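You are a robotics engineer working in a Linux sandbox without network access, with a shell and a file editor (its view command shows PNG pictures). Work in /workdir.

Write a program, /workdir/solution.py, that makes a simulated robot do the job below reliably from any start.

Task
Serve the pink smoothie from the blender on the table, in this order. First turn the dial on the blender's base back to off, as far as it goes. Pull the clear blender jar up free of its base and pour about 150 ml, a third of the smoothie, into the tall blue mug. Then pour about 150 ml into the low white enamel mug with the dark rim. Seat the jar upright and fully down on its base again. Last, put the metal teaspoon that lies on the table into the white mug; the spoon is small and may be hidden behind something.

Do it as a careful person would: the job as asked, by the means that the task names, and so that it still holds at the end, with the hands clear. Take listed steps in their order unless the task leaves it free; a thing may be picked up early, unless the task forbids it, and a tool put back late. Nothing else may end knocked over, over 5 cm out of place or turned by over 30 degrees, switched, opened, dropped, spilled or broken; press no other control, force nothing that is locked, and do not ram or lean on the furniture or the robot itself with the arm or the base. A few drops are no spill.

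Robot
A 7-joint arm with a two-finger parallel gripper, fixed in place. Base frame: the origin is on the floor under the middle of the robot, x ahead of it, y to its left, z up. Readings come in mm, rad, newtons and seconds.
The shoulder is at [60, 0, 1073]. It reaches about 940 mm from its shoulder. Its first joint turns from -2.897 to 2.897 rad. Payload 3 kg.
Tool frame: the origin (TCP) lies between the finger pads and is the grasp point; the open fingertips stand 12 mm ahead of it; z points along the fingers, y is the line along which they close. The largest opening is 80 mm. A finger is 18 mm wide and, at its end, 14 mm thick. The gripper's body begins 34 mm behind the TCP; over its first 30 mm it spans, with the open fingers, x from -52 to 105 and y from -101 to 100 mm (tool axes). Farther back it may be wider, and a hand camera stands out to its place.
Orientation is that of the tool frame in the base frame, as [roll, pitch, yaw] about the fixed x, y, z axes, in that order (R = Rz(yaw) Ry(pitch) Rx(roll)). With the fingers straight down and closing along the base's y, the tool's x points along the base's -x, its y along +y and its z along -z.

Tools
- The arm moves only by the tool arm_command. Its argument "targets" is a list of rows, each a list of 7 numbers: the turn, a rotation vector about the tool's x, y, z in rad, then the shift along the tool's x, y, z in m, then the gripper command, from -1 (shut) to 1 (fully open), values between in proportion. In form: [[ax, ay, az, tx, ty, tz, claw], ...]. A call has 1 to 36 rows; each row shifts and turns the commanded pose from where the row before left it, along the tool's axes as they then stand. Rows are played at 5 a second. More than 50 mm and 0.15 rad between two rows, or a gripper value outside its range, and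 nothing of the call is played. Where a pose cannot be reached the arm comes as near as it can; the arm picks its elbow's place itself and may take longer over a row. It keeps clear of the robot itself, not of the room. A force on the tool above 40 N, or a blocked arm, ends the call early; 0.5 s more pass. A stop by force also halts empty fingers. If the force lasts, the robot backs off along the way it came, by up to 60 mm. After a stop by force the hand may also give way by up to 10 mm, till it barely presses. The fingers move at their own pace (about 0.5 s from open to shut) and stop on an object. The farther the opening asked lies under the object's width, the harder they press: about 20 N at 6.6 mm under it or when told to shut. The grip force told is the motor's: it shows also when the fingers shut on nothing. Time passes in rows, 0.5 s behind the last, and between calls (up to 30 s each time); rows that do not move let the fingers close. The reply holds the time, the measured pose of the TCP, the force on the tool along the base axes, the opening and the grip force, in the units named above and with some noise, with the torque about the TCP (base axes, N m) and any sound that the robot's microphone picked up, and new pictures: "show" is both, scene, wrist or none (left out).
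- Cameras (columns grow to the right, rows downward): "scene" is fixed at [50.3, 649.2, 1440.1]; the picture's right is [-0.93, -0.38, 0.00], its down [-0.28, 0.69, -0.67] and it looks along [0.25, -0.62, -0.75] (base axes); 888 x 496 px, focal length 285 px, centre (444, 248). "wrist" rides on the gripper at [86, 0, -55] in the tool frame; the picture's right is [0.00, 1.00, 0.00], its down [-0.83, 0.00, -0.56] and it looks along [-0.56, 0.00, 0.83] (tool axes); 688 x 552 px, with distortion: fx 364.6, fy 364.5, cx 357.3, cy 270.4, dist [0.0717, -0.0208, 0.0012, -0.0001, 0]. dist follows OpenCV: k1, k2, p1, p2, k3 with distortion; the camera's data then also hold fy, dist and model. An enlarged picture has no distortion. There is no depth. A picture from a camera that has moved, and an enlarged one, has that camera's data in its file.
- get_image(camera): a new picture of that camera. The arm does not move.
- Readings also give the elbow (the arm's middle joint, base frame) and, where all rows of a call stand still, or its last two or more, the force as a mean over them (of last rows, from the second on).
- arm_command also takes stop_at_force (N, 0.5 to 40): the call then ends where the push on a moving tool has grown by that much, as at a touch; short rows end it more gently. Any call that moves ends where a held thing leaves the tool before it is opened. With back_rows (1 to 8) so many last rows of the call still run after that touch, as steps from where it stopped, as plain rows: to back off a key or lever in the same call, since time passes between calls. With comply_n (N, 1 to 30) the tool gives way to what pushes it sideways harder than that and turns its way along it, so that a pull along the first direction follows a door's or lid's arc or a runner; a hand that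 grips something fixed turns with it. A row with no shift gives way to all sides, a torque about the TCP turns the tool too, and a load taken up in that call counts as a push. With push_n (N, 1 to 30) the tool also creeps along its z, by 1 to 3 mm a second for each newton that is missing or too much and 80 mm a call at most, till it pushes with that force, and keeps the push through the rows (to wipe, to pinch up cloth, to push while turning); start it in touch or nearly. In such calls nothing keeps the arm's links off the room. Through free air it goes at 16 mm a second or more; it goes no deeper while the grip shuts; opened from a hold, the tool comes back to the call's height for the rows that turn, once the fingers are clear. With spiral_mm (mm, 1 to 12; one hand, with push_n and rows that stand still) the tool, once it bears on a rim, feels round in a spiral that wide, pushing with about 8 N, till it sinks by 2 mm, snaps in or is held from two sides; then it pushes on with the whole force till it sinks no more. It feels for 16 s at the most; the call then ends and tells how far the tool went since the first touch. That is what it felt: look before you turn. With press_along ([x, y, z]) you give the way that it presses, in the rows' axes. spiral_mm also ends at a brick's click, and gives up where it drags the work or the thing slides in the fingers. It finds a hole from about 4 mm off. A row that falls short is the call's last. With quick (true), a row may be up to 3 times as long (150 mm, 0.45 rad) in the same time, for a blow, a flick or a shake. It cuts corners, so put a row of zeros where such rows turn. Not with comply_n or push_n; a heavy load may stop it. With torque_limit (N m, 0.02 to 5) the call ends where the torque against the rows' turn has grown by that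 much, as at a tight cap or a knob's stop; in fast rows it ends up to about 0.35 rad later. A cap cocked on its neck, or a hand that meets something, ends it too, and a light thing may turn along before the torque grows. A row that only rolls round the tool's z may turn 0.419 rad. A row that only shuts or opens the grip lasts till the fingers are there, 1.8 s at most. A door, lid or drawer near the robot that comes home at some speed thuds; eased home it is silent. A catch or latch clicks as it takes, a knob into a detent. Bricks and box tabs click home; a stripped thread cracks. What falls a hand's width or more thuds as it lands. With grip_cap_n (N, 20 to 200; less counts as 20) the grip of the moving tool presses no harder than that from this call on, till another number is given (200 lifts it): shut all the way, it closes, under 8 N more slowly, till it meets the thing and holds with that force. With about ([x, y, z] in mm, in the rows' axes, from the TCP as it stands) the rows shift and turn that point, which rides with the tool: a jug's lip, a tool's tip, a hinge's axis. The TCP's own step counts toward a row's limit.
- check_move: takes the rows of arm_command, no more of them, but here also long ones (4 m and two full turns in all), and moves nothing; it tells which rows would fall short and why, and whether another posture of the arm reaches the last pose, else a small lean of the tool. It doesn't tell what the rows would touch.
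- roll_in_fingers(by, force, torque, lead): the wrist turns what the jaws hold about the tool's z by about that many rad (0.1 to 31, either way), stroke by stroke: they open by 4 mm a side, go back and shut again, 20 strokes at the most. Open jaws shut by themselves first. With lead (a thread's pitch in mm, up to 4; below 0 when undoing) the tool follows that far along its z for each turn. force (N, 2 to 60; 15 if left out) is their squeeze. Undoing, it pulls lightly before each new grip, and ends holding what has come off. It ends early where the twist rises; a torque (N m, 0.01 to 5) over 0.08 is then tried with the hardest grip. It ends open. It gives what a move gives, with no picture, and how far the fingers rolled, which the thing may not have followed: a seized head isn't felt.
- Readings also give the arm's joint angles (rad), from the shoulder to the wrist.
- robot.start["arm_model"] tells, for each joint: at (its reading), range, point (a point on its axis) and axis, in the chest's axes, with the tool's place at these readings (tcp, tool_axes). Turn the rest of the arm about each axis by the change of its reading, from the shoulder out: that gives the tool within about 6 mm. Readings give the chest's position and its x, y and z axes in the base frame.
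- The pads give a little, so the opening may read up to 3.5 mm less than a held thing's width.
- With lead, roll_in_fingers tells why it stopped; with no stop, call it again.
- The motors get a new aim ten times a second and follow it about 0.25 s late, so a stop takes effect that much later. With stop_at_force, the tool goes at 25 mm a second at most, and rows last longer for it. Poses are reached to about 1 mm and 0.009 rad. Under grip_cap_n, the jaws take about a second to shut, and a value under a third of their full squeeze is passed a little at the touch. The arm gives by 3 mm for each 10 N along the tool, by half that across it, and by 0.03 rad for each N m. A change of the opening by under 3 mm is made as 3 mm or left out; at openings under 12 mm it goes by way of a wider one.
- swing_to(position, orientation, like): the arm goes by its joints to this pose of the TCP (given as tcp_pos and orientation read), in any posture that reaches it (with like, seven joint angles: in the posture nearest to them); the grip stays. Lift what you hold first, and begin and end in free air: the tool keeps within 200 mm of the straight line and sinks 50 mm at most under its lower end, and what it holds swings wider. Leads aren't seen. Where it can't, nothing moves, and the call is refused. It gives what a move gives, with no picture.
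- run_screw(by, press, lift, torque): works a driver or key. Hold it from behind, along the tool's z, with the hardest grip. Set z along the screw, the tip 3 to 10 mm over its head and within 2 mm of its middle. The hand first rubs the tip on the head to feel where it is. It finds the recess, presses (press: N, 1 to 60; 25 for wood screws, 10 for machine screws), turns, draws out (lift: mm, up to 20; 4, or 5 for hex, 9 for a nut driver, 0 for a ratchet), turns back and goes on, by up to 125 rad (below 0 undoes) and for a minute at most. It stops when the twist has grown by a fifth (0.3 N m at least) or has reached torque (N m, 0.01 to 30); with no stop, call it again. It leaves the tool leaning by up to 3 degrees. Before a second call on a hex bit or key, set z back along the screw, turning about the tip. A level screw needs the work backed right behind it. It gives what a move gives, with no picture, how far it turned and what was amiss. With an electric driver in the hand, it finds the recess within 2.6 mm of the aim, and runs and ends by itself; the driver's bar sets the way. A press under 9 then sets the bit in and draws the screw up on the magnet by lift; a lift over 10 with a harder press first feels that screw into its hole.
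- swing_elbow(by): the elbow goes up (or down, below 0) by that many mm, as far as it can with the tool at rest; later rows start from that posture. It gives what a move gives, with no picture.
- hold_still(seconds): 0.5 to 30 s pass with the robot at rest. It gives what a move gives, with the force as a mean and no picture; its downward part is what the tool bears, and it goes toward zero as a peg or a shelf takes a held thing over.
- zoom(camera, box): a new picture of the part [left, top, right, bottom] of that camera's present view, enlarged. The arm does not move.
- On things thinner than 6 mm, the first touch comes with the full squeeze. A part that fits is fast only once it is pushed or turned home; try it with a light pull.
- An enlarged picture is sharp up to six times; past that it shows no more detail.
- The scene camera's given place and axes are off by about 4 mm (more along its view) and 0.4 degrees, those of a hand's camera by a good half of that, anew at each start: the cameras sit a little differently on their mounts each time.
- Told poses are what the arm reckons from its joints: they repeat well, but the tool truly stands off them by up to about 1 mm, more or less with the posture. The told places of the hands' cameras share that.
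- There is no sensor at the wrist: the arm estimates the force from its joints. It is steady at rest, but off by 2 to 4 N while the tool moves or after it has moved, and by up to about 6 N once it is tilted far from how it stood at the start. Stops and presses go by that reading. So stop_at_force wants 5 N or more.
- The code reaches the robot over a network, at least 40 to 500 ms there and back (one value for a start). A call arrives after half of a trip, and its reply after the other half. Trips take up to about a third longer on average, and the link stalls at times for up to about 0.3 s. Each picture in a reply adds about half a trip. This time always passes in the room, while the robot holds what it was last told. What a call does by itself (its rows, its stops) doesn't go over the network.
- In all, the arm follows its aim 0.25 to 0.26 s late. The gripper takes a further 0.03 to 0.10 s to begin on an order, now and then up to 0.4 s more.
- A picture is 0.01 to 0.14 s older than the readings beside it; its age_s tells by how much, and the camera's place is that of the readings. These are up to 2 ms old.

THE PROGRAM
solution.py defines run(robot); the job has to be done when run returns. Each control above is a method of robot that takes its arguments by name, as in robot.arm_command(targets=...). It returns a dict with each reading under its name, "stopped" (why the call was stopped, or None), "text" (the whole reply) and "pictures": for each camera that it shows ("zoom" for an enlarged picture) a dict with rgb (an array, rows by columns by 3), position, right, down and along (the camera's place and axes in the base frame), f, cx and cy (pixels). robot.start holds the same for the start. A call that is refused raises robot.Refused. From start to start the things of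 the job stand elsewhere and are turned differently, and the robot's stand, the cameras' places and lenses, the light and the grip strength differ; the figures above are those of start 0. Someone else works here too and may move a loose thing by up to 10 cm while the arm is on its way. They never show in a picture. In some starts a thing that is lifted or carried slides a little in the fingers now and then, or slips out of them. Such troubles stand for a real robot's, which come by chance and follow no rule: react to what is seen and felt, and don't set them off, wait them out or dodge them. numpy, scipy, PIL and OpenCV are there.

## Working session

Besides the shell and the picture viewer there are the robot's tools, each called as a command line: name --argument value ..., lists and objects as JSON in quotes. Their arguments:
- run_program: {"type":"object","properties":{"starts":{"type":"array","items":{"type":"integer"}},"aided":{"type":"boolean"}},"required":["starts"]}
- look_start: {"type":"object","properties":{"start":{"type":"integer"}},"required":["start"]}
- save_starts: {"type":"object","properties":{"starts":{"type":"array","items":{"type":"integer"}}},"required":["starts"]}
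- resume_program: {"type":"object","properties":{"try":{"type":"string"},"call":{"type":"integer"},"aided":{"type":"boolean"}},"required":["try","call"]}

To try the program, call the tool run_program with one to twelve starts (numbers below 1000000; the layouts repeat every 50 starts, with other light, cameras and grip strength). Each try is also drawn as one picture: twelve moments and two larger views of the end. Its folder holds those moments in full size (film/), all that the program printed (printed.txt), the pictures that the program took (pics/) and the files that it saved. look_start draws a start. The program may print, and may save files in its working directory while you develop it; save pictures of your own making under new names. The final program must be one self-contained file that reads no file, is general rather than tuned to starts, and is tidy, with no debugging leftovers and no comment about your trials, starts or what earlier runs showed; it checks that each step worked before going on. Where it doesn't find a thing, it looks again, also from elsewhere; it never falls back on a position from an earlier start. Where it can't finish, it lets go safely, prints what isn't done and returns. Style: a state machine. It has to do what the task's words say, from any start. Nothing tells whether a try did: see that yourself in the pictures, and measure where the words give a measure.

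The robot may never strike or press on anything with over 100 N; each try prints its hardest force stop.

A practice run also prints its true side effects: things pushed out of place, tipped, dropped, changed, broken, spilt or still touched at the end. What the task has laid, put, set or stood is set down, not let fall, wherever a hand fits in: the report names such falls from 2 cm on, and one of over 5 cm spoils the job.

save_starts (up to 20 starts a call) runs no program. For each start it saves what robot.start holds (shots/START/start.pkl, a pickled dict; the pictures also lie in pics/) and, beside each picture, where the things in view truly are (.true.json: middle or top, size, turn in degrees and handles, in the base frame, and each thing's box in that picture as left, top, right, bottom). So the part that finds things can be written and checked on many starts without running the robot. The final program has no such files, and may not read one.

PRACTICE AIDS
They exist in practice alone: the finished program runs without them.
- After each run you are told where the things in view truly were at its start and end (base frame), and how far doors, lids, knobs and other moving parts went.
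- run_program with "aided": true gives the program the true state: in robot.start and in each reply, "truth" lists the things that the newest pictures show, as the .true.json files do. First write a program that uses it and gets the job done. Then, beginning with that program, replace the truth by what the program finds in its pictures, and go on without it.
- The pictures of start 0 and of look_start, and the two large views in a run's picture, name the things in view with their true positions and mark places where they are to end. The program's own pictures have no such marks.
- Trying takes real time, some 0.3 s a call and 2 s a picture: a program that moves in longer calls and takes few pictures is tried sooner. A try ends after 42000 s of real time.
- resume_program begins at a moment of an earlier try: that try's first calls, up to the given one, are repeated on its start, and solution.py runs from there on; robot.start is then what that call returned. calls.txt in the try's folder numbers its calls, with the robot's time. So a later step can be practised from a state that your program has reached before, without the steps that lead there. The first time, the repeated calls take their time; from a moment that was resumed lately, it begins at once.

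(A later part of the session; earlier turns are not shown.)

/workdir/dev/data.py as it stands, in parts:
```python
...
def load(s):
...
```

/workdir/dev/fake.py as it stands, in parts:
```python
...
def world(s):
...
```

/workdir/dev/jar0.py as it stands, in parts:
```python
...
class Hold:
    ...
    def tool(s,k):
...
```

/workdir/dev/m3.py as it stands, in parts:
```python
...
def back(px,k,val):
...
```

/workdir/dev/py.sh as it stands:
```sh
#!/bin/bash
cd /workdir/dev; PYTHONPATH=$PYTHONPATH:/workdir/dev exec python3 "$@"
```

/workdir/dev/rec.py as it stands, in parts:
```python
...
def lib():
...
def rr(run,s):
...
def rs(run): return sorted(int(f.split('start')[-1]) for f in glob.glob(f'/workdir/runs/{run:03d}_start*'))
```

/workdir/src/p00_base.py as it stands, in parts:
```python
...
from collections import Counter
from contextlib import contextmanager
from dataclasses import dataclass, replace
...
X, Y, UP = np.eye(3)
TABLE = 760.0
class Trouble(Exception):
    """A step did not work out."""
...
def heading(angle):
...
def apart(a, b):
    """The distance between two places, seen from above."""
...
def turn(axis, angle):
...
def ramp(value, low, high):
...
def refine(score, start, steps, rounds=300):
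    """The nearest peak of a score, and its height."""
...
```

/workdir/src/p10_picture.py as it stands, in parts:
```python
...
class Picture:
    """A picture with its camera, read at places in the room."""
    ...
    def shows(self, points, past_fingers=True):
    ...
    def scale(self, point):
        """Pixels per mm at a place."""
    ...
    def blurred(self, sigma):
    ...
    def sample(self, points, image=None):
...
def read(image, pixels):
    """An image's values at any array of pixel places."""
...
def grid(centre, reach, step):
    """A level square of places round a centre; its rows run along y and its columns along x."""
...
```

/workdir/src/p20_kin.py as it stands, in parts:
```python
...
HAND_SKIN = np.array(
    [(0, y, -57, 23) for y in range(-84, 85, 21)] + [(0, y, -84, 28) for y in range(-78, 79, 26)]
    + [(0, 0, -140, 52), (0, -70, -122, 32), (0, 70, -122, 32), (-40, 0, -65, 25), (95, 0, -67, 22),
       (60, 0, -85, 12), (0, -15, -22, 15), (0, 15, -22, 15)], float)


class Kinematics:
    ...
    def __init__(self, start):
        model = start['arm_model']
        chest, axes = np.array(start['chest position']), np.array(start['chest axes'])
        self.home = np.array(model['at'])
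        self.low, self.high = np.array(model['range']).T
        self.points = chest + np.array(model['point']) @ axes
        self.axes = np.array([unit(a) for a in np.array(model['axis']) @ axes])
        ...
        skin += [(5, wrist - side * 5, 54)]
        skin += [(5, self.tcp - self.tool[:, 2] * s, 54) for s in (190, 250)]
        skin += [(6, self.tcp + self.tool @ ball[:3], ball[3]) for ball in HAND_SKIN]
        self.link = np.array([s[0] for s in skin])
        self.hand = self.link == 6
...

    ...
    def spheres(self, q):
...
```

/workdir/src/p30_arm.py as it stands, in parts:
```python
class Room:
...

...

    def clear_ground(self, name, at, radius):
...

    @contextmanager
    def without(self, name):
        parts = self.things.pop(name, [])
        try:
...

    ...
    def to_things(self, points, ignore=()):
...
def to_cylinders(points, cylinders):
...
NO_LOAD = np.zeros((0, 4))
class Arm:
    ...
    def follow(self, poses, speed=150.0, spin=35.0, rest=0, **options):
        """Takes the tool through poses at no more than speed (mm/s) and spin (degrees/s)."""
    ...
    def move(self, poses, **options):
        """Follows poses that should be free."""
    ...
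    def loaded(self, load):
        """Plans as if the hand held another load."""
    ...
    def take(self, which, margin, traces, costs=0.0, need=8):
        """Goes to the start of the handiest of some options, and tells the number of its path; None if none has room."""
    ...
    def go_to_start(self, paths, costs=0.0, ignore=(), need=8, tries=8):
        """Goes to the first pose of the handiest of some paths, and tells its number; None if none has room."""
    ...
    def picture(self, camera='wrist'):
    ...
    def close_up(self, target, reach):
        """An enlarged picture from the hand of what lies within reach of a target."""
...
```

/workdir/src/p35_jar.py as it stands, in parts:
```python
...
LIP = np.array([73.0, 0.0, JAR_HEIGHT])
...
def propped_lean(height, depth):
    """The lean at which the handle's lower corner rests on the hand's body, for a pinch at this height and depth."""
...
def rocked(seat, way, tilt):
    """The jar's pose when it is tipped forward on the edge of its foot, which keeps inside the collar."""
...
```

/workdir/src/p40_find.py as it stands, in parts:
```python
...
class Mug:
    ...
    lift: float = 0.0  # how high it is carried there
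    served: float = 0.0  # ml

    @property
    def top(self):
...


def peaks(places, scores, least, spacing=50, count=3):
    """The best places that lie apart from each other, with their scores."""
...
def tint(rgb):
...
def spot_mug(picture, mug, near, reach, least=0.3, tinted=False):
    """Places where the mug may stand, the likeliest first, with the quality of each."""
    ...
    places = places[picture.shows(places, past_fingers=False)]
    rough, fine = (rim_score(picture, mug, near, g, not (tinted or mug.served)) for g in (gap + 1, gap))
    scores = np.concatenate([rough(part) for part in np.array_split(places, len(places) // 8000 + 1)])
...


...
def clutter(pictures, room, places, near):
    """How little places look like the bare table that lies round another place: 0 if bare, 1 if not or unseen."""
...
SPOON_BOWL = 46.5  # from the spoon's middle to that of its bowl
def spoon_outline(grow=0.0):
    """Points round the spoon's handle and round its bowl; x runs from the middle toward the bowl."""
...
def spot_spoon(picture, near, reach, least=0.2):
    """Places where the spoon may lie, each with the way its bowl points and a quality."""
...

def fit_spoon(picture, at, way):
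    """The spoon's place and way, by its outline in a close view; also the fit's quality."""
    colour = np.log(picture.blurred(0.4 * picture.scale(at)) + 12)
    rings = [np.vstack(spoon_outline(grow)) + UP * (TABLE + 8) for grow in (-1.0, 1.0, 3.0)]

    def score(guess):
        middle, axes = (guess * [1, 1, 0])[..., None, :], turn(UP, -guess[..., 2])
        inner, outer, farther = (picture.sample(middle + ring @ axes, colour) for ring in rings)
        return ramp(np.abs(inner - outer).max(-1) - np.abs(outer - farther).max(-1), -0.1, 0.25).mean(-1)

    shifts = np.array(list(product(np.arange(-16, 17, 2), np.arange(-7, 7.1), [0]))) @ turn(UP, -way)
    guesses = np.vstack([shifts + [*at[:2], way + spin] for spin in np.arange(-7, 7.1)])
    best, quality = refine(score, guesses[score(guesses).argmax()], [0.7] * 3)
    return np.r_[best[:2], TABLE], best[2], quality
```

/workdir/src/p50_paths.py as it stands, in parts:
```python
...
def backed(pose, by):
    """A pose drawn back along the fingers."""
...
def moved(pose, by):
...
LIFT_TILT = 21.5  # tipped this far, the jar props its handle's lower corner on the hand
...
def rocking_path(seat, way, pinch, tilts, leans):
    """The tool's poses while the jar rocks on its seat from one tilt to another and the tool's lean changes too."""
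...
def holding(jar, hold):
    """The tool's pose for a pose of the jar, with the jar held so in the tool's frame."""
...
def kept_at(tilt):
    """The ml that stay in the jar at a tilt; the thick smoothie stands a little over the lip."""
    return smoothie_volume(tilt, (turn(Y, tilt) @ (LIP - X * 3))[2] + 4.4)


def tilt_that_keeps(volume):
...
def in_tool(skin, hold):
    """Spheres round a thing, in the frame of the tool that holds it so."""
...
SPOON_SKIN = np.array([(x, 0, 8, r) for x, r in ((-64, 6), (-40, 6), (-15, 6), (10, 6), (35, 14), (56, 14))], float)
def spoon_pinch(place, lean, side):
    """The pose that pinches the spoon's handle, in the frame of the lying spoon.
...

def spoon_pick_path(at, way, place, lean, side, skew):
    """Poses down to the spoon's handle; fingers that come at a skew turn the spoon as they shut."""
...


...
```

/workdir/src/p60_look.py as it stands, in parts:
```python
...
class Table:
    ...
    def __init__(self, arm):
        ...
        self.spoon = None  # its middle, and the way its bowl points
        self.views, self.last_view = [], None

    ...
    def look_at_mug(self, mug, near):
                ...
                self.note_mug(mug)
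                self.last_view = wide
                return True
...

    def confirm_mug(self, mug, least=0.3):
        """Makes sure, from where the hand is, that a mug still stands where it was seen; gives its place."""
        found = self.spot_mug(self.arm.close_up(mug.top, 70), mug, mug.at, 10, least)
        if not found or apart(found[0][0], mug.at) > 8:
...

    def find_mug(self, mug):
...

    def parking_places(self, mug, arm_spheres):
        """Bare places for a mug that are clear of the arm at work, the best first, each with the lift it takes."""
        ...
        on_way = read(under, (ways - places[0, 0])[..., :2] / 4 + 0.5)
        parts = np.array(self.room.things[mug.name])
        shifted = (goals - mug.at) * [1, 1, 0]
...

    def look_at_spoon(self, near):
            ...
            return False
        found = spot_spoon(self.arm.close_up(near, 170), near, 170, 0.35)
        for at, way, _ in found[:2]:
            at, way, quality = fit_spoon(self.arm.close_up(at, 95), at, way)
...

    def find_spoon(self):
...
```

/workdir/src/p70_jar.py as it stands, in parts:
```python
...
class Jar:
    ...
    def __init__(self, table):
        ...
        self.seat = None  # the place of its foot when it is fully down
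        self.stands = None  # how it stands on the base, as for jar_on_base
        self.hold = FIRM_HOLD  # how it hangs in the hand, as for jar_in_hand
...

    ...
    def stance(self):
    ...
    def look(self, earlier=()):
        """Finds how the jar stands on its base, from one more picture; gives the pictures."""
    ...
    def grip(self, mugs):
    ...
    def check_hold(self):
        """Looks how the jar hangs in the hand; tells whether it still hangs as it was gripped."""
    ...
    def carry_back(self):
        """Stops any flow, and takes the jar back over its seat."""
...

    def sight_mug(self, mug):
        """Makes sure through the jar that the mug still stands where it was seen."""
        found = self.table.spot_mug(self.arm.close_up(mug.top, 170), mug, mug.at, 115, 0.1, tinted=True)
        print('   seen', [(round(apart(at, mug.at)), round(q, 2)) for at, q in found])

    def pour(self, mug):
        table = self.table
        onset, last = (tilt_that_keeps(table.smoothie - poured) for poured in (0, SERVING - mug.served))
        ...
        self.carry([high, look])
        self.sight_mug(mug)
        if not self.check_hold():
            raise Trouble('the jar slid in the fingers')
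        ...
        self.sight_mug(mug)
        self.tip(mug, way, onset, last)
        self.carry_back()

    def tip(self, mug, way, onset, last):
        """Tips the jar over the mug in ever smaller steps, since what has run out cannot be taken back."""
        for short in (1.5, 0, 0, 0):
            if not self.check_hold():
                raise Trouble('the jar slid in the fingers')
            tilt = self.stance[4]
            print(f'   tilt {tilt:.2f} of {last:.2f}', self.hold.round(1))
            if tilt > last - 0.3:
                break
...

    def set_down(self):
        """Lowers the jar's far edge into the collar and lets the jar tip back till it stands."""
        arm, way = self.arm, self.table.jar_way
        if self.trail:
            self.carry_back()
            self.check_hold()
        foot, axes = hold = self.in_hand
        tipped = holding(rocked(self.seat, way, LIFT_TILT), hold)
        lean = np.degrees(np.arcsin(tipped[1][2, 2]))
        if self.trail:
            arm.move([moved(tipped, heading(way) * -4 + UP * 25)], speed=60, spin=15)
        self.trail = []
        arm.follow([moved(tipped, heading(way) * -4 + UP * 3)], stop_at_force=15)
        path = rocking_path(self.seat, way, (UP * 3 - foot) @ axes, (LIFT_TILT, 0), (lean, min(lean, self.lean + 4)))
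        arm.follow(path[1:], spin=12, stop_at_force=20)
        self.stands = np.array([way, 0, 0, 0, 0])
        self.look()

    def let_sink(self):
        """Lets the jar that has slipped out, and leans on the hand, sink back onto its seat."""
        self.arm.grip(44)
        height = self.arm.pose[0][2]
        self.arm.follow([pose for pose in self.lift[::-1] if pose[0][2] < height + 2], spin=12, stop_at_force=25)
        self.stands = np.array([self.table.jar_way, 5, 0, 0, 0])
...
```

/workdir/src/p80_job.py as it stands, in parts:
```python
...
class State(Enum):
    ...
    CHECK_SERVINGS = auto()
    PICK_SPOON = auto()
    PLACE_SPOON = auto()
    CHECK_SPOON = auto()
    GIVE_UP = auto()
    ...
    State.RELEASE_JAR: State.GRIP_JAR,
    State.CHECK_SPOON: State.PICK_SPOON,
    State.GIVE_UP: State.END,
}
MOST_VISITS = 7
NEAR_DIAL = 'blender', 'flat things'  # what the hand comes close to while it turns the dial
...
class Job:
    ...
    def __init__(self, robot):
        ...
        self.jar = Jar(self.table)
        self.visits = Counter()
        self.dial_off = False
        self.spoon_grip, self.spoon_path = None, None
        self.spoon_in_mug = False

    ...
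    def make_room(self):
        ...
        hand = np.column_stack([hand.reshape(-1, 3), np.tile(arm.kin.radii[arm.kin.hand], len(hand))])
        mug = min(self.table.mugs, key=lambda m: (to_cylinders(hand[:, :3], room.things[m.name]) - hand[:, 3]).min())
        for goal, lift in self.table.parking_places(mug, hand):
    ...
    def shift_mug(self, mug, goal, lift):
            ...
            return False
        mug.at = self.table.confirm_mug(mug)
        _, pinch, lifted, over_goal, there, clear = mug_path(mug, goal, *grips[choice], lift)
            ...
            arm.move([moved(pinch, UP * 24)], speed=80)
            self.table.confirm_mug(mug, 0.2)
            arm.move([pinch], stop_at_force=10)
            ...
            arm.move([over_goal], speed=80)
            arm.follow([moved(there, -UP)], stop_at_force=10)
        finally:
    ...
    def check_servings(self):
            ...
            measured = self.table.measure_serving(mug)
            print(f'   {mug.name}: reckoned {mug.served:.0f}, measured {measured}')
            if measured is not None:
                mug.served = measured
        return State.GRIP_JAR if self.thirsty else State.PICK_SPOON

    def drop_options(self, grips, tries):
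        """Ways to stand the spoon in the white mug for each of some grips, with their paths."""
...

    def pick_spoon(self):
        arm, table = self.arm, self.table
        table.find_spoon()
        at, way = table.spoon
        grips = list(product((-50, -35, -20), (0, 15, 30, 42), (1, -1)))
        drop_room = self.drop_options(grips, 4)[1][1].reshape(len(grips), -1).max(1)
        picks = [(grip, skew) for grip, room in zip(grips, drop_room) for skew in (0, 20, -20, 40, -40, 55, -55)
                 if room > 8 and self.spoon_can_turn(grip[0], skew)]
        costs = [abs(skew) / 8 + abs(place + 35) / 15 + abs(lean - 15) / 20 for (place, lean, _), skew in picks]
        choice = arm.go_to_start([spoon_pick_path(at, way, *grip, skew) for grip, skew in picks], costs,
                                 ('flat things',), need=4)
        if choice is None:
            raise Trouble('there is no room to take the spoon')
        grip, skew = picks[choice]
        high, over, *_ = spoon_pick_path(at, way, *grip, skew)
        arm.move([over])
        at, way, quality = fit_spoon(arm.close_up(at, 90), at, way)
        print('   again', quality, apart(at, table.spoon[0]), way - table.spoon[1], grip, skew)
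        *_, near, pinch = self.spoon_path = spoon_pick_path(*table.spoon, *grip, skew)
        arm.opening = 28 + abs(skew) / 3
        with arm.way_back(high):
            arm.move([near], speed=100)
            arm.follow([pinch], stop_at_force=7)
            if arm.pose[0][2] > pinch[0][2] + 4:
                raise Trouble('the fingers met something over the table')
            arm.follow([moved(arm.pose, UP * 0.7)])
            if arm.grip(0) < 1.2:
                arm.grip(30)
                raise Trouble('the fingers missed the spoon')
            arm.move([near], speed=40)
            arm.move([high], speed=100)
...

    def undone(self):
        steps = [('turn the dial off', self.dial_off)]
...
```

```bash
cd /workdir
python3 - <<'E'
def sub(f,a,b):
    s=open(f).read(); assert s.count(a)==1,(f,a,s.count(a)); open(f,'w').write(s.replace(a,b))
def cut(f,a,b,new):
    s=open(f).read(); i=s.index(a); j=s.index(b,i) if b else len(s); open(f,'w').write(s[:i]+new+s[j:])
sub('src/p00_base.py','import contextmanager','import contextmanager, suppress')
# ---- arm
sub('src/p30_arm.py','''    @contextmanager
    def way_back(''','''    def touch(self, pose, force=7):
        """Creeps to a pose, or till the tool meets something; tells how far short of it the tool stays."""
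        self.follow([pose], speed=8, stop_at_force=force)
        return np.linalg.norm(self.pose[0] - pose[0])

    @contextmanager
    def way_back(''')
# ---- find
sub('src/p40_find.py',"    served: float = 0.0  # ml\n","    served: float = 0.0  # ml\n    stained: bool = False\n")
sub('src/p40_find.py',"not (tinted or mug.served)","not (tinted or mug.stained)")
cut('src/p40_find.py','def fit_spoon(',None,'''def spoon_score(picture, near):
    """A function that tells how well the spoon's outline shows, for guesses of its x, y and way."""
    colour = np.log(picture.blurred(0.4 * picture.scale(near)) + 12)
    rings = [np.vstack(spoon_outline(grow)) + UP * (TABLE + 8) for grow in (-1.0, 1.0, 3.0)]

    def score(guess):
        middle, axes = (guess * [1, 1, 0])[..., None, :], turn(UP, -guess[..., 2])
        inner, outer, farther = (picture.sample(middle + ring @ axes, colour) for ring in rings)
        votes = ramp(np.abs(inner - outer).max(-1) - np.abs(outer - farther).max(-1), -0.1, 0.25)
        shown = picture.shows(middle + rings[2] @ axes)
        return (votes * shown).sum(-1) / np.maximum(shown.sum(-1), 6)

    return score


def fit_spoon(picture, at, way, along=16, across=7):
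    """The spoon's place and way, by its outline in a close view; also the fit's quality."""
    score = spoon_score(picture, at)
    shifts = np.array(list(product(np.arange(-along, along + 1, 2), np.arange(-across, across + 1), [0])))
    guesses = np.vstack([shifts @ turn(UP, -way) + [*at[:2], way + spin] for spin in np.arange(-across, across + 1)])
    best, quality = refine(score, guesses[score(guesses).argmax()], [0.7] * 3)
    return np.r_[best[:2], TABLE], best[2], quality


def metal_in_smoothie(picture, mug):
    """The mm² of the smoothie's surface in a mug that a thin, pale thing covers."""
    places = grid(mug.at + UP * 40, 45, 1)
    pink = tint(picture.sample(places, picture.blurred(1))).astype(np.float32)
    around = cv2.morphologyEx(pink, cv2.MORPH_CLOSE, cv2.getStructuringElement(cv2.MORPH_ELLIPSE, (15, 15)))
    return ((around > 0.2) & (pink < 0.55 * around) & (apart(places, mug.at) < 28)).sum()
''')
# ---- paths
cut('src/p50_paths.py','def spoon_pick_path(',None,'''def spoon_pick_path(at, way, grip):
    """Poses down to the handle of the lying spoon."""
    tcp, facing = spoon_pinch(*grip)
    pose = at + turn(UP, way) @ tcp, turn(UP, way) @ facing
    return [moved(pose, UP * 150), moved(pose, UP * 30), pose]


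def spoon_drag_path(bowl, shift, spin, way, lean, side):
    """Poses that bring the shut fingertips down on the spoon's bowl, shift and spin it, and leave it."""
    tcp, facing = spoon_pinch(9 * np.cos(np.radians(lean)), lean, side)
    press, there = ((at + turn(UP, w) @ tcp + UP * 4, turn(UP, w) @ facing)
                    for at, w in ((bowl, way), (bowl + shift, way + spin)))
    return [moved(press, UP * 110), moved(press, UP * 14), press, there, moved(there, UP * 110)]


def spoon_drop_path(mug, way, slope, grip):
    """Poses with the spoon's tip high over a mug, near its floor, just over it, and with the hand drawn back."""
    axes = turn(UP, way) @ turn(Y, slope)
    tip = mug.at + heading(way) * 0.62 * (90 - slope) + UP * (mug.floor + 4)
    tcp, facing = spoon_pinch(*grip)
    pose = tip + axes @ (tcp - X * 70), axes @ facing
    return [moved(pose, UP * (mug.height + 30)), moved(pose, UP * 20), pose, moved(backed(pose, 30), UP * 70)]

''')
sub('src/p50_paths.py','''(LIP - X * 3))[2] + 4.4)''','''(LIP - X * 3))[2] + 2.5)''')
# ---- table
sub('src/p60_look.py','def confirm_mug(self, mug, least=0.3):','def confirm_mug(self, mug):')
sub('src/p60_look.py','mug, mug.at, 10, least)','mug, mug.at, 10, 0.45)')
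sub('src/p60_look.py',"self.views, self.last_view = [], None","self.views = []  # the latest overviews\n        self.wide_view, self.close_view = None, None  # of the thing that was last looked at")
sub('src/p60_look.py',"self.last_view = wide","self.wide_view, self.close_view = wide, close")
cut('src/p60_look.py','    def parking_places(','        parts = np.array','''    def clutter_map(self, centre, radius, own_parts):
        """A function that tells how much clutter lies within a radius of places; a thing's own parts do not count."""
        places = grid(centre, 280, 4)
        odd = clutter(self.views + [self.wide_view], self.room, places, centre).astype(np.float32)
        odd[to_cylinders(places + UP, own_parts) < 8] = 0
        disc = cv2.getStructuringElement(cv2.MORPH_ELLIPSE, (radius // 4 * 2 + 1,) * 2).astype(np.float32)
        odd = cv2.filter2D(odd, -1, disc / disc.sum())
        return lambda at: read(odd, (at - places[0, 0])[..., :2] / 4 + 0.5)

    def parking_places(self, mug, arm_spheres):
        """Bare places for a mug that are clear of the arm at work, the best first, each with the lift it takes."""
        self.find_mug(mug)
        goals = grid(mug.at, 220, 8).reshape(-1, 3)
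        ways = mug.at + np.linspace(0.2, 1, 9)[:, None, None] * (goals - mug.at)
        on_way = self.clutter_map(mug.at, 48, self.room.things[mug.name][:1])(ways)
''')
sub('src/p60_look.py','''        found = spot_spoon(self.arm.close_up(near, 170), near, 170, 0.35)
''','''        self.wide_view = self.arm.picture()
        found = spot_spoon(self.arm.close_up(near, 170), near, 170, 0.35)
''')
# ---- jar
cut('src/p70_jar.py','    def sight_mug(','    def pour(','''    def sight_mug(self, mug):
        """Makes sure through the jar that the mug still stands where it was seen."""
        found = self.table.spot_mug(self.arm.close_up(mug.top, 170), mug, mug.at, 115, 0.15, tinted=True)
        if not any(apart(at, mug.at) < 10 and quality > 0.9 * found[0][1] for at, quality in found):
            raise Trouble(f'the {mug.name} mug is no longer there')

''')
sub('src/p70_jar.py','''        self.sight_mug(mug)
        self.tip(mug''','''        self.tip(mug''')
sub('src/p70_jar.py','''        for short in (1.5, 0, 0, 0):
''','''        mug.stained = True
        for short in (1.5, 0, 0, 0):
''')
sub('src/p70_jar.py','''            tilt = self.stance[4]
            print(f'   tilt {tilt:.2f} of {last:.2f}', self.hold.round(1))
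            if tilt > last - 0.3:''','''            if self.stance[4] > last - 0.3:''')
cut('src/p70_jar.py','    def set_down(','    def let_sink(','''    def set_down(self):
        """Lowers the jar's far edge into the collar and lets the jar tip back till it stands."""
        arm, way = self.arm, self.table.jar_way
        if self.trail:
            self.carry_back()
            self.check_hold()
        foot, axes = hold = self.in_hand
        propped = propped_lean(*self.hold[:2]) + self.hold[2]
        tilt = np.clip(propped - 34.5, 18, LIFT_TILT)
        seat = self.seat + heading(way) * self.nudge
        path = rocking_path(seat, way, (UP * 3 - foot) @ axes, (tilt, 0), (propped - tilt, self.lean + 4))
        tipped = holding(rocked(seat, way, tilt), hold)
        if self.trail:
            arm.move([moved(tipped, heading(way) * -3 + UP * 25)], speed=60, spin=15)
        self.trail = []
        arm.follow([moved(tipped, UP * 4)], stop_at_force=15)
        arm.follow(path[1:], spin=12, stop_at_force=20)
        self.stands = np.array([way, 0, 0, 0, 0])
        self.look()
        if not self.upright:
            self.nudge += 2.5 if self.stands[1] > 0 else -2.5

''')
sub('src/p70_jar.py','''        self.stands = None  #''','''        self.nudge = 0.0  # how far past its seat it is aimed, after its foot has caught on the collar
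        self.stands = None  #''')
# ---- job
sub('src/p80_job.py',"self.table.confirm_mug(mug, 0.2)","self.table.confirm_mug(mug)")
sub('src/p80_job.py',"arm.follow([moved(there, -UP)], stop_at_force=10)","arm.touch(moved(there, -UP), 20)")
sub('src/p80_job.py',"    PICK_SPOON = auto()\n","    PICK_SPOON = auto()\n    DRAG_SPOON = auto()\n")
sub('src/p80_job.py',"    State.CHECK_SPOON: State.PICK_SPOON,\n","    State.DRAG_SPOON: State.PICK_SPOON,\n")
sub('src/p80_job.py',"MOST_VISITS = 7","MOST_VISITS = 12")
sub('src/p80_job.py',"        self.visits = Counter()\n","        self.spoon = Spoon(self.table)\n        self.visits = Counter()\n")
sub('src/p80_job.py',"        self.spoon_grip, self.spoon_path = None, None\n        self.spoon_in_mug","        self.spoon_in_mug")
sub('src/p80_job.py','''            print(f'   {mug.name}: reckoned {mug.served:.0f}, measured {measured}')
            if measured is not None:
''','''            if measured is not None:
                self.table.smoothie += (mug.served - measured) / 2  # the error may lie in either reckoning
''')
cut('src/p80_job.py','    def drop_options(','    def undone(','''    def pick_spoon(self):
        self.table.find_spoon()
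        return State.PLACE_SPOON if self.spoon.pick() else State.DRAG_SPOON

    def drag_spoon(self):
        self.spoon.drag()
        return State.PICK_SPOON

    def place_spoon(self):
        if not self.spoon.held:
            self.spoon.let_go()
            return State.PICK_SPOON
        self.table.find_mug(self.table.white)
        self.spoon.put_in()
        return State.CHECK_SPOON

    def check_spoon(self):
        self.table.find_mug(self.table.white)
        self.spoon_in_mug = metal_in_smoothie(self.table.close_view, self.table.white) > 25
        return State.END if self.spoon_in_mug else State.PICK_SPOON

    def give_up(self):
        """Puts down what the hand holds, and puts back a mug that was set aside."""
        steps = [self.seat_jar, self.jar.release] if self.jar.gripped else [self.spoon.lay_back]
        for step in steps + [self.return_mugs]:
            with suppress(Trouble, self.arm.robot.Refused):
                step()
        return State.END

''')
open('src/p75_spoon.py','w').write('''
# ---------------------------------------------------------------- handling the spoon

SPOON_GRIPS = list(product((-50, -35, -20), (0, 8, 16, 30, 42), (1, -1)))  # as for spoon_pinch
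FLAT = 'flat things',


class Spoon:
    """Takes the spoon from the table and stands it in the white mug."""

    def __init__(self, table):
        self.table, self.arm, self.room = table, table.arm, table.room
        self.grips = []  # those with which there is room to put it into the mug
        self.grip, self.path = None, None  # by which it was taken

    @property
    def held(self):
        return self.grip is not None and self.arm.width > 1

    def drop_options(self, grip, tries):
        """Paths that stand the spoon in the mug with the fingertips over the rim, and the ways to follow them."""
        slopes = [slope for slope in (54, 62, 70, 78) if (70 - grip[0]) * np.sin(np.radians(slope)) > 87]
        paths = [spoon_drop_path(self.table.white, way, slope, grip) for way in range(0, 360, 30) for slope in slopes]
        with self.arm.loaded(NO_LOAD):
            return paths, self.arm.options(paths, tries=tries)

    def pick(self):
        """Pinches the handle squarely and lifts the spoon; tells whether there was room to do so."""
        arm, (at, way) = self.arm, self.table.spoon
        self.grips = [grip for grip in SPOON_GRIPS if self.drop_options(grip, 4)[1][1].max() > 10]
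        if not self.grips:
            raise Trouble('the white mug is out of reach')
        paths = [spoon_pick_path(at, way, grip) for grip in self.grips]
        costs = [abs(place + 38) / 12 + abs(lean - 15) / 15 for place, lean, _ in self.grips]
        choice = arm.go_to_start(paths, costs, FLAT, need=5, tries=24)
        if choice is None:
            return False
        high, near, pinch = self.path = paths[choice]
        arm.opening = 30
        with arm.way_back(high):
            arm.move([near], speed=100)
            seen, _, quality = fit_spoon(arm.close_up(at, 90), at, way, 4, 3)
            if quality < 0.5 or apart(seen, at) > 10:
                raise Trouble('the spoon is no longer there')
            arm.move([moved(pinch, UP * 5)], stop_at_force=10)
            if arm.touch(pinch) > 4:
                raise Trouble('the fingers met something over the table')
            arm.follow([moved(arm.pose, UP * 0.7)])
            if not 1 < arm.grip(0) < 12:
                arm.grip(30)
                raise Trouble('the fingers missed the spoon')
            arm.move([near], speed=40)
            arm.move([high], speed=100)
        self.grip = self.grips[choice]
        tcp, facing = spoon_pinch(*self.grip)
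        arm.load = in_tool(SPOON_SKIN, (-tcp @ facing, facing.T))
        return True

    def drags(self, bowl, way):
        """Shifts and spins about the bowl that take the spoon over bare table to where the hand has room, best first."""
        moves = np.array([[x, y, spin] for x, y, _ in grid(0 * UP, 160, 16).reshape(-1, 3) for spin in range(-70, 71, 35)])
        shifts, spins = moves * [1, 1, 0], moves[:, 2]

        def placed(spheres, share):
            points = (spheres[:, :3] - X * SPOON_BOWL) @ turn(UP, -(way + spins * share))
            return bowl + shifts[:, None] * share + points

        swath = np.stack([placed(SPOON_SKIN, share) for share in np.linspace(0, 1, 7)], 1)
        gaps = self.room.to_things(swath) - SPOON_SKIN[:, 3]
        free = gaps.min((1, 2)) > min(gaps[0, 0].min() - 2, 3)
        own = [(*at[:2], 17, TABLE, TABLE + 20) for at in swath[0, 0]]
        odd = self.table.clutter_map(bowl, 20, own)(swath)
        hands = [in_tool(np.vstack([HAND_SKIN, WRIST_SKIN]), spoon_pinch(*grip)) for grip in self.grips]
        room = np.max([(self.room.gaps(placed(hand, 1), FLAT) - np.where(hand[:, 2] < 50, 0, hand[:, 3])).min(1)
                       for hand in hands], 0)
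        cost = apart(shifts, 0 * UP) + np.abs(spins) / 2 + 1500 * odd[:, -1].max(1) + 200 * odd.max((1, 2))
        cost += 3000 / np.clip(room, 1, 35)
        fit = free & (room > 12) & (odd[:, -1].max(1) < 0.2) & (cost > cost[len(cost) // 2] - np.inf)
        return [(move * [1, 1, 0], move[2]) for move, _ in peaks(moves[fit], -cost[fit], -np.inf, 30, 6)]

    def drag(self):
        """Draws the spoon out of a tight spot, with the shut fingertips pressed on its bowl."""
        arm, (at, way) = self.arm, self.table.spoon
        bowl = at + heading(way) * SPOON_BOWL
        hands = list(product(way + np.arange(0, 360, 22.5), (10, 25, 35, 45), (1, -1)))
        for shift, spin in self.drags(bowl, way):
            paths = [spoon_drag_path(bowl, shift, spin, *hand) for hand in hands]
            choice = arm.go_to_start(paths, ignore=FLAT, need=5)
            if choice is not None:
                break
        else:
            raise Trouble('there is no room to take the spoon')
        high, near, press, there, clear = paths[choice]
        arm.grip(0)
        with arm.way_back(high):
            arm.move([near], speed=80)
            if not 1 < arm.touch(press, 6) < 11:
                raise Trouble('the fingers missed the spoon')
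        lift = UP * (arm.pose[0][2] - press[0][2] - 1.5)
        arm.follow([moved(press, lift)])
        arm.follow([moved(there, lift)], spin=20, stop_at_force=18)
        arm.move([moved(arm.pose, clear[0] - there[0])], speed=100)
        self.table.spoon = bowl + shift - heading(way + spin) * SPOON_BOWL, way + spin

    def put_in(self):
        arm = self.arm
        paths, options = self.drop_options(self.grip, 24)
        choice = arm.take(*options, need=5)
        if choice is None:
            raise Trouble('there is no room to put the spoon in')
        high, near, down, clear = paths[choice]
        with arm.way_back(high):
            arm.move([near], stop_at_force=12)
        arm.follow([down], speed=15, stop_at_force=7)
        self.let_go()
        arm.follow([backed(arm.pose, 30), clear], speed=80)

    def let_go(self):
        self.arm.grip(28)
        self.grip, self.arm.load = None, NO_LOAD

    def lay_back(self):
        """Lays a spoon that is still in the hand back where it lay."""
        if self.held and self.arm.go_to_start([self.path], ignore=FLAT, need=-20, tries=40) is not None:
            high, near, pinch = self.path
            self.arm.follow([near], speed=80)
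            self.arm.touch(moved(pinch, UP))
            self.let_go()
            self.arm.follow([high], speed=100)
''')
sub('src/p75_spoon.py'," & (cost > cost[len(cost) // 2] - np.inf)","")
sub('src/p75_spoon.py',"np.where(hand[:, 2] < 50, 0, hand[:, 3])","hand[:, 3]")
sub('src/p75_spoon.py',"self.room.gaps(placed(hand, 1), FLAT)","self.room.to_things(placed(hand, 1))")
sub('src/p20_kin.py',"(0, 15, -22, 15)], float)\n","(0, 15, -22, 15)], float)\nWRIST_SKIN = np.array([(0, 0, -190, 54), (0, 0, -250, 54)], float)\n")
sub('src/p20_kin.py',"""        skin += [(5, self.tcp - self.tool[:, 2] * s, 54) for s in (190, 250)]
        skin += [(6, self.tcp + self.tool @ ball[:3], ball[3]) for ball in HAND_SKIN]
""","""        for link, balls in ((5, WRIST_SKIN), (6, HAND_SKIN)):
            skin += [(link, self.tcp + self.tool @ ball[:3], ball[3]) for ball in balls]
""")
E
cat > dev/v15.py <<'E'
from rec import *
globals().update(lib())
np.set_printoptions(precision=2,suppress=True,linewidth=200)
print([round(tilt_that_keeps(v),2) for v in (456,306,156)], kept_at(75.2), kept_at(79.5))
W=lambda at:Mug('white',80,43,39,3,12.6,at)
pos,neg=[],[]
for s in rs(20):
    R=rr(20,s)
    for st,out in (('check_spoon',pos),('place_spoon',neg)):
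        r=[r for r in R if r['state']==st and 'look_at_mug' in r['who']]
        if r: r=r[-1]; out.append(int(metal_in_smoothie(Picture(r['pic'],mount_error=r['mount']),W(r['mugs']['white'][0]))))
print(pos,neg)
for s in (53,54):
    R=rr(21,s); last=None
    for r in R:
        p=Picture(r['pic'],mount_error=r['mount'])
        if 'look_at_spoon' in r['who'] and 'coffee spoon' in r['truth']: last=r['truth']['coffee spoon'],p
        if r['state']=='near':
            t,q=last; c=np.r_[t['centre'][:2],760.]; at,way,q0=max((fit_spoon(q,c,t['yaw']+k) for k in (0,180)),key=lambda f:f[2])
            a,w,ql=fit_spoon(p,at,way,4,3); n=p.shows(at+np.vstack(spoon_outline(3))@turn(UP,-way)+UP*8).sum()
            f=[fit_spoon(p,at+heading(way+90)*d,way,4,3)[2] for d in (-40,-20,20,40)]
            print(s,'%.2f n%d q %.2f d %.1f'%(q0,n,ql,apart(a,at)),np.array(f))
E
dev/py.sh v15.py
```

```text
[70.64, 74.33, 78.65] 273.3313542340207 130.26415000872836
[139, 176, 142, 248, 194, 139, 152, 138, 179, 132] [219, 0, 0, 456, 107, 59, 37, 522, 572, 0]
53 0.85 n31 q 0.46 d 3.6 [0.29 0.31 0.4  0.3 ]
53 0.81 n17 q 0.89 d 2.5 [0.29 0.48 0.3  0.3 ]
53 0.81 n8 q 0.78 d 3.9 [0.32 0.32 0.31 0.3 ]
53 0.80 n29 q 0.62 d 1.6 [0.3  0.37 0.37 0.3 ]
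53 0.82 n9 q 0.96 d 3.6 [0.   0.25 0.39 0.29]
53 0.71 n20 q 0.88 d 2.6 [0.3 0.4 0.3 0.3]
54 0.90 n15 q 0.81 d 1.8 [0.3  0.41 0.38 0.38]
54 0.74 n34 q 0.89 d 1.7 [0.3  0.39 0.39 0.3 ]
54 0.90 n40 q 0.70 d 0.8 [0.33 0.41 0.36 0.3 ]
54 0.90 n28 q 0.87 d 1.6 [0.41 0.36 0.36 0.3 ]
54 0.86 n32 q 0.64 d 2.0 [0.35 0.4  0.36 0.31]
54 0.81 n33 q 0.87 d 0.7 [0.47 0.62 0.45 0.3 ]
```

```bash
cd /workdir; cat > dev/ed.py <<'E'
def sub(f,a,b):
    f='/workdir/src/'+f; s=open(f).read(); assert s.count(a)==1,(f,a,s.count(a)); open(f,'w').write(s.replace(a,b))
def cut(f,a,b,new):
    f='/workdir/src/'+f; s=open(f).read(); i=s.index(a); j=s.index(b,i) if b else len(s); open(f,'w').write(s[:i]+new+s[j:])
E
dev/py.sh - <<'E'
from ed import *
cut('p40_find.py','def spoon_score(','def metal_in','''def fit_spoon(picture, at, way):
    """The spoon's place and way, by its outline in a close view; also the fit's quality."""
    colour = np.log(picture.blurred(0.4 * picture.scale(at)) + 12)
    rings = [np.vstack(spoon_outline(grow)) + UP * (TABLE + 8) for grow in (-1.0, 1.0, 3.0)]

    def score(guess):
        middle, axes = (guess * [1, 1, 0])[..., None, :], turn(UP, -guess[..., 2])
        inner, outer, farther = (picture.sample(middle + ring @ axes, colour) for ring in rings)
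        return ramp(np.abs(inner - outer).max(-1) - np.abs(outer - farther).max(-1), -0.1, 0.25).mean(-1)

    shifts = np.array(list(product(np.arange(-16, 17, 2), np.arange(-7, 7.1), [0]))) @ turn(UP, -way)
    guesses = np.vstack([shifts + [*at[:2], way + spin] for spin in np.arange(-7, 7.1)])
    best, quality = refine(score, guesses[score(guesses).argmax()], [0.7] * 3)
    return np.r_[best[:2], TABLE], best[2], quality


''')
cut('p75_spoon.py',"            seen, _, quality","            arm.move([moved(pinch","")
E
cat > dev/v15.py <<'E'
from rec import *
globals().update(lib())
W=lambda at:Mug('white',80,43,39,3,12.6,at)
neg=[]
for s in rs(20):
    r=[r for r in rr(20,s) if r['state']=='check_servings' and 'look_at_mug' in r['who']][-1]
    neg.append(int(metal_in_smoothie(Picture(r['pic'],mount_error=r['mount']),W(r['mugs']['white'][0]))))
print(neg)
E
dev/py.sh v15.py
cat > dev/p5.py <<'E'
from fake import *
import sys
class T: pass
def setup(s):
    w=world(s)
    if w is None: return None
    a,room,B,yaw,blue,white,sp=w; t=T(); t.arm,t.room,t.white=a,room,white
    out=heading(yaw-8+180)
    t.clutter_map=lambda c,r,own:(lambda at:((at-B)@out>272)*1.0)
    a.travel=lambda q:True
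    S=Spoon(t); S.grips=[g for g in SPOON_GRIPS if S.drop_options(g,4)[1][1].max()>10]
    return a,room,B,out,t,S,sp
def can(a,S,at,way):
    a.room.clear_ground('spoon',at,200)
    return a.options([spoon_pick_path(at,way,g) for g in S.grips],FLAT,24)[1].max()
def solve(a,S,t,at,way):
    m=can(a,S,at,way)
    if m>5: return 'ok'
    t.spoon=at,way; bowl=at+heading(way)*SPOON_BOWL
    hands=list(product(way+np.arange(0,360,22.5),(10,25,35,45),(1,-1))); D=S.drags(bowl,way); ms=[]
    for shift,spin in D:
        ms.append(round(a.options([spoon_drag_path(bowl,shift,spin,*h) for h in hands],FLAT)[1].max()))
        if ms[-1]>5:
            m2=can(a,S,bowl+shift-heading(way+spin)*SPOON_BOWL,way+spin)
            return 'drag(%.0f,%.0f)%s%.0f'%(apart(shift,0*UP),spin,'>' if m2>5 else 'BAD',m2)
    return 'FAIL%s'%ms
if __name__=='__main__':
  rng=np.random.default_rng(0)
  for s in map(int,sys.argv[2:]):
    w=setup(s)
    if w is None: continue
    a,room,B,out,t,S,sp=w; d,th=load(s); at=np.r_[sp[:2],760.]; way=th['coffee spoon']['yaw']; t0=time.time()
    res=[solve(a,S,t,at,way)]
    for k in range(int(sys.argv[1])):
        while True:
            a2=at+heading(rng.uniform(0,360))*rng.uniform(40,100); w2=way+rng.uniform(-30,30); P=a2+SPOON_SKIN[:,:3]@turn(UP,-w2)
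            if (room.to_things(P)-SPOON_SKIN[:,3]).min()>-3 and ((P-B)@out).max()<285: break
        res.append(solve(a,S,t,a2,w2))
    print(s,len(S.grips),*res,'%.0fs'%(time.time()-t0),flush=True)
E
(dev/py.sh p5.py 3 $(seq 0 17) > tmp/p5a.txt 2>&1 &) ; dev/py.sh p5.py 3 $(seq 18 35) > tmp/p5b.txt 2>&1; sleep 20; cat tmp/p5a.txt tmp/p5b.txt
```

```text
[0, 0, 0, 0, 0, 0, 0, 0, 0, 0, 0, 0]
Traceback (most recent call last):
  File "/workdir/dev/p5.py", line 32, in <module>
    a,room,B,out,t,S,sp=w; d,th=load(s); at=np.r_[sp[:2],760.]; way=th['coffee spoon']['yaw']; t0=time.time()
                                                  ~~^^^^
KeyError: slice(None, 2, None)
Traceback (most recent call last):
  File "/workdir/dev/p5.py", line 32, in <module>
    a,room,B,out,t,S,sp=w; d,th=load(s); at=np.r_[sp[:2],760.]; way=th['coffee spoon']['yaw']; t0=time.time()
                                                  ~~^^^^
KeyError: slice(None, 2, None)
```

```bash
cd /workdir; ls; ls src dev; wc -l src/*.py; cat dev/mk.sh dev/spy.py dev/nojar.py dev/p5.py
```

```text
dev
keep
pics
runs
shots
solution.py
src
start0
t0.txt
tmp
dev:
data.py
e1.py
e10.py
e11.py
e12.py
e13.py
e2.py
e3.py
e4.py
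e5.py
e6.py
e7.py
e8.py
e9.py
ed.py
fake.py
jar0.py
jar1.py
kin.py
lg.sh
lib0.py
m1.py
m2.py
m3.py
mk.sh
nojar.py
p1.py
p2.py
p3.py
p4.py
p5.py
plan0.py
py.sh
rec.py
s1.py
s2.py
s3.py
sheet.py
show.py
skin.py
spy.py
timed.py
v1.py
v10.py
v11.py
v12.py
v13.py
v14.py
v15.py
v2.py
v3.py
v4.py
v5.py
v6.py
v7.py
v8.py
v9.py
vis.py

src:
p00_base.py
p10_picture.py
p20_kin.py
p30_arm.py
p35_jar.py
p40_find.py
p50_paths.py
p60_look.py
p70_jar.py
p75_spoon.py
p80_job.py
   85 src/p00_base.py
   83 src/p10_picture.py
   84 src/p20_kin.py
  256 src/p30_arm.py
  146 src/p35_jar.py
  272 src/p40_find.py
  174 src/p50_paths.py
  217 src/p60_look.py
  234 src/p70_jar.py
  126 src/p75_spoon.py
  241 src/p80_job.py
 1918 total
#!/bin/bash
# mk.sh [extra files] -> solution.py
cd /workdir; cat src/p*.py "$@" > solution.py; python3 -m pyflakes solution.py 2>/dev/null; python3 -c "import ast;ast.parse(open('solution.py').read())"


# ===== development only =====
import os, sys, time, pickle, traceback
np.set_printoptions(suppress=True, precision=1, linewidth=200)
TRUTH = {}; NOW = {'state': '', 'n': 0, 'job': None}; REC = []
def start_no(): return int(os.getcwd().split('start')[-1])
def true_at(name):
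    t = TRUTH.get({'blue': 'tall mug', 'white': 'enamel mug', 'spoon': 'coffee spoon'}[name])
    if t is None: return np.full(3, np.nan)
    c = np.r_[t['centre'][:2], 760.]
    return c if name == 'spoon' else c - heading(t['yaw']) * (t['size'][0] / 2 - (39 if name == 'blue' else 43))
class Spy:
    def __init__(s, robot):
        s._r = robot; s.start = robot.start; s.Refused = robot.Refused; s._t0 = time.time(); s._p = time.process_time()
        for x in robot.start.get('truth') or []: TRUTH[x['name']] = x
    def __getattr__(s, name):
        def call(**k):
            t = time.time(); cpu = time.process_time() - s._p
            if t - s._t0 > LIMIT: raise TimeoutError('real time guard')
            NOW['n'] += 1
            try: r = getattr(s._r, name)(**k)
            except s.Refused as e:
                print('  #%d REFUSED' % NOW['n'], name, str(e)[:160]); s._p = time.process_time(); raise
            for x in r.get('truth') or []: TRUTH[x['name']] = x
            o = '  #%d %s t%.1f real%.0f cpu%.1f' % (NOW['n'], name, r.get('clock', -1), time.time() - s._t0, cpu)
            if name == 'swing_to': o += ' qerr %.2f' % np.abs(np.array(r['joint angles']) - k['like']).max()
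            if name in ('arm_command', 'hold_still'):
                o += ' rows%d p%s F%s w%.1f' % (len(k.get('targets', [])), np.array(r['tcp_pos']), np.array(r['wrist_force']), r['grip_width'])
                o += ''.join(' | ' + l[:110] for l in r['text'].split('\n') if any(w in l for w in ('sound', 'heard', 'short', 'click')))
            if r.get('stopped'): o += ' STOP ' + r['stopped'][:90]
            for cam, p in (r.get('pictures') or {}).items():
                q = dict(p); q['rgb'] = cv2.imencode('.jpg', np.asarray(p['rgb'])[..., ::-1], [1, 96, cv2.IMWRITE_JPEG_SAMPLING_FACTOR, cv2.IMWRITE_JPEG_SAMPLING_FACTOR_444])[1]
                f = sys._getframe(); who = []
                while f and len(who) < 6: who.append(f.f_code.co_name); f = f.f_back
                job = NOW['job']
                with open('rec.pkl', 'ab') as fh:
                    pickle.dump(dict(n=NOW['n'], state=NOW['state'], who=who[2:], pic=q, truth={t['name']: t for t in r.get('truth') or []},
                                     mount=np.median(job.arm.mount_errors, 0), pose=job.arm.pose, blender=job.table.blender,
                                     mugs={m.name: (m.at, m.handle, m.served) for m in job.table.mugs}, hold=job.jar.hold), fh)
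                o += ' ' + '<'.join(who[3:6])
            print(o); s._p = time.process_time()
            return r
        return call
def trace(cls, name, after):
    f = getattr(cls, name)
    def g(self, *a, **k):
        r = f(self, *a, **k)
        try:
            o = after(self, r, *a)
            if not isinstance(o, str): print('   >', name, o)
        except Exception as e: print('   > trace error', name, repr(e))
        return r
    setattr(cls, name, g)
def true_B():
    j = TRUTH['blender jar']; return np.r_[j['centre'][:2], 760] + heading(j['yaw']) * 14.2
def jar_truth():
    j = TRUTH.get('blender jar', {}); return {k: j.get(k) for k in ('centre', 'yaw', 'tilt', 'handles')}
trace(Table, 'look_at_blender', lambda t, r, *a: (r, a[0], t.blender, t.smoothie, t.knobs, t.jar_way, TRUTH and t.blender is not None and t.blender - true_B()))
trace(Table, 'look_at_mug', lambda t, r, m, near: (r, m.name, near, m.at, m.handle, m.at is not None and m.at - true_at(m.name)))
trace(Table, 'read_dial', lambda t, r: (t.dial_angle, t.dial[0], TRUTH.get('blender dial', {}).get('now')))
trace(Table, 'parking_places', lambda t, r, m, *a: [(g - m.at, l) for g, l in r])
trace(Table, 'look_at_spoon', lambda t, r, near: (r, near, t.spoon, t.spoon and t.spoon[0] - true_at('spoon')))
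trace(Jar, 'look', lambda j, r, *a: (j.stands, jar_truth()))
trace(Jar, 'check_hold', lambda j, r: (r, j.hold, j.stance, jar_truth()))
trace(Jar, 'pour_room', lambda j, r, m, *a: (m.name, r.max(), r[0].round() if len(r) == 1 else ''))
def _state(name):
    f = getattr(Job, name)
    def g(self):
        NOW['state'] = name; NOW['job'] = self; print('==', name.upper(), self.arm.state['clock'])
        return f(self)
    setattr(Job, name, g)
LIMIT = 9000
_run = run
def run(robot):
    sys.stdout = open('log.txt', 'w', buffering=1)
    for st in State:
        if st is not State.END: _state(st.name.lower())
    try: _run(Spy(robot))
    except Exception: traceback.print_exc(file=sys.stdout)
trace(Table, 'spot_mug', lambda t, r, p, m, near, reach, *a: [(round(apart(at, near)), round(q, 2)) for at, q in r] if reach < 20 else '')
Job.grip_jar = lambda self: State.PICK_SPOON
LIMIT = 2400
from fake import *
import sys
class T: pass
def setup(s):
    w=world(s)
    if w is None: return None
    a,room,B,yaw,blue,white,sp=w; t=T(); t.arm,t.room,t.white=a,room,white
    out=heading(yaw-8+180)
    t.clutter_map=lambda c,r,own:(lambda at:((at-B)@out>272)*1.0)
    a.travel=lambda q:True
    S=Spoon(t); S.grips=[g for g in SPOON_GRIPS if S.drop_options(g,4)[1][1].max()>10]
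    return a,room,B,out,t,S,sp
def can(a,S,at,way):
    a.room.clear_ground('spoon',at,200)
    return a.options([spoon_pick_path(at,way,g) for g in S.grips],FLAT,24)[1].max()
def solve(a,S,t,at,way):
    m=can(a,S,at,way)
    if m>5: return 'ok'
    t.spoon=at,way; bowl=at+heading(way)*SPOON_BOWL
    hands=list(product(way+np.arange(0,360,22.5),(10,25,35,45),(1,-1))); D=S.drags(bowl,way); ms=[]
    for shift,spin in D:
        ms.append(round(a.options([spoon_drag_path(bowl,shift,spin,*h) for h in hands],FLAT)[1].max()))
        if ms[-1]>5:
            m2=can(a,S,bowl+shift-heading(way+spin)*SPOON_BOWL,way+spin)
            return 'drag(%.0f,%.0f)%s%.0f'%(apart(shift,0*UP),spin,'>' if m2>5 else 'BAD',m2)
    return 'FAIL%s'%ms
if __name__=='__main__':
  rng=np.random.default_rng(0)
  for s in map(int,sys.argv[2:]):
    w=setup(s)
    if w is None: continue
    a,room,B,out,t,S,sp=w; d,th=load(s); at=np.r_[sp[:2],760.]; way=th['coffee spoon']['yaw']; t0=time.time()
    res=[solve(a,S,t,at,way)]
    for k in range(int(sys.argv[1])):
        while True:
            a2=at+heading(rng.uniform(0,360))*rng.uniform(40,100); w2=way+rng.uniform(-30,30); P=a2+SPOON_SKIN[:,:3]@turn(UP,-w2)
            if (room.to_things(P)-SPOON_SKIN[:,3]).min()>-3 and ((P-B)@out).max()<285: break
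        res.append(solve(a,S,t,a2,w2))
    print(s,len(S.grips),*res,'%.0fs'%(time.time()-t0),flush=True)
```

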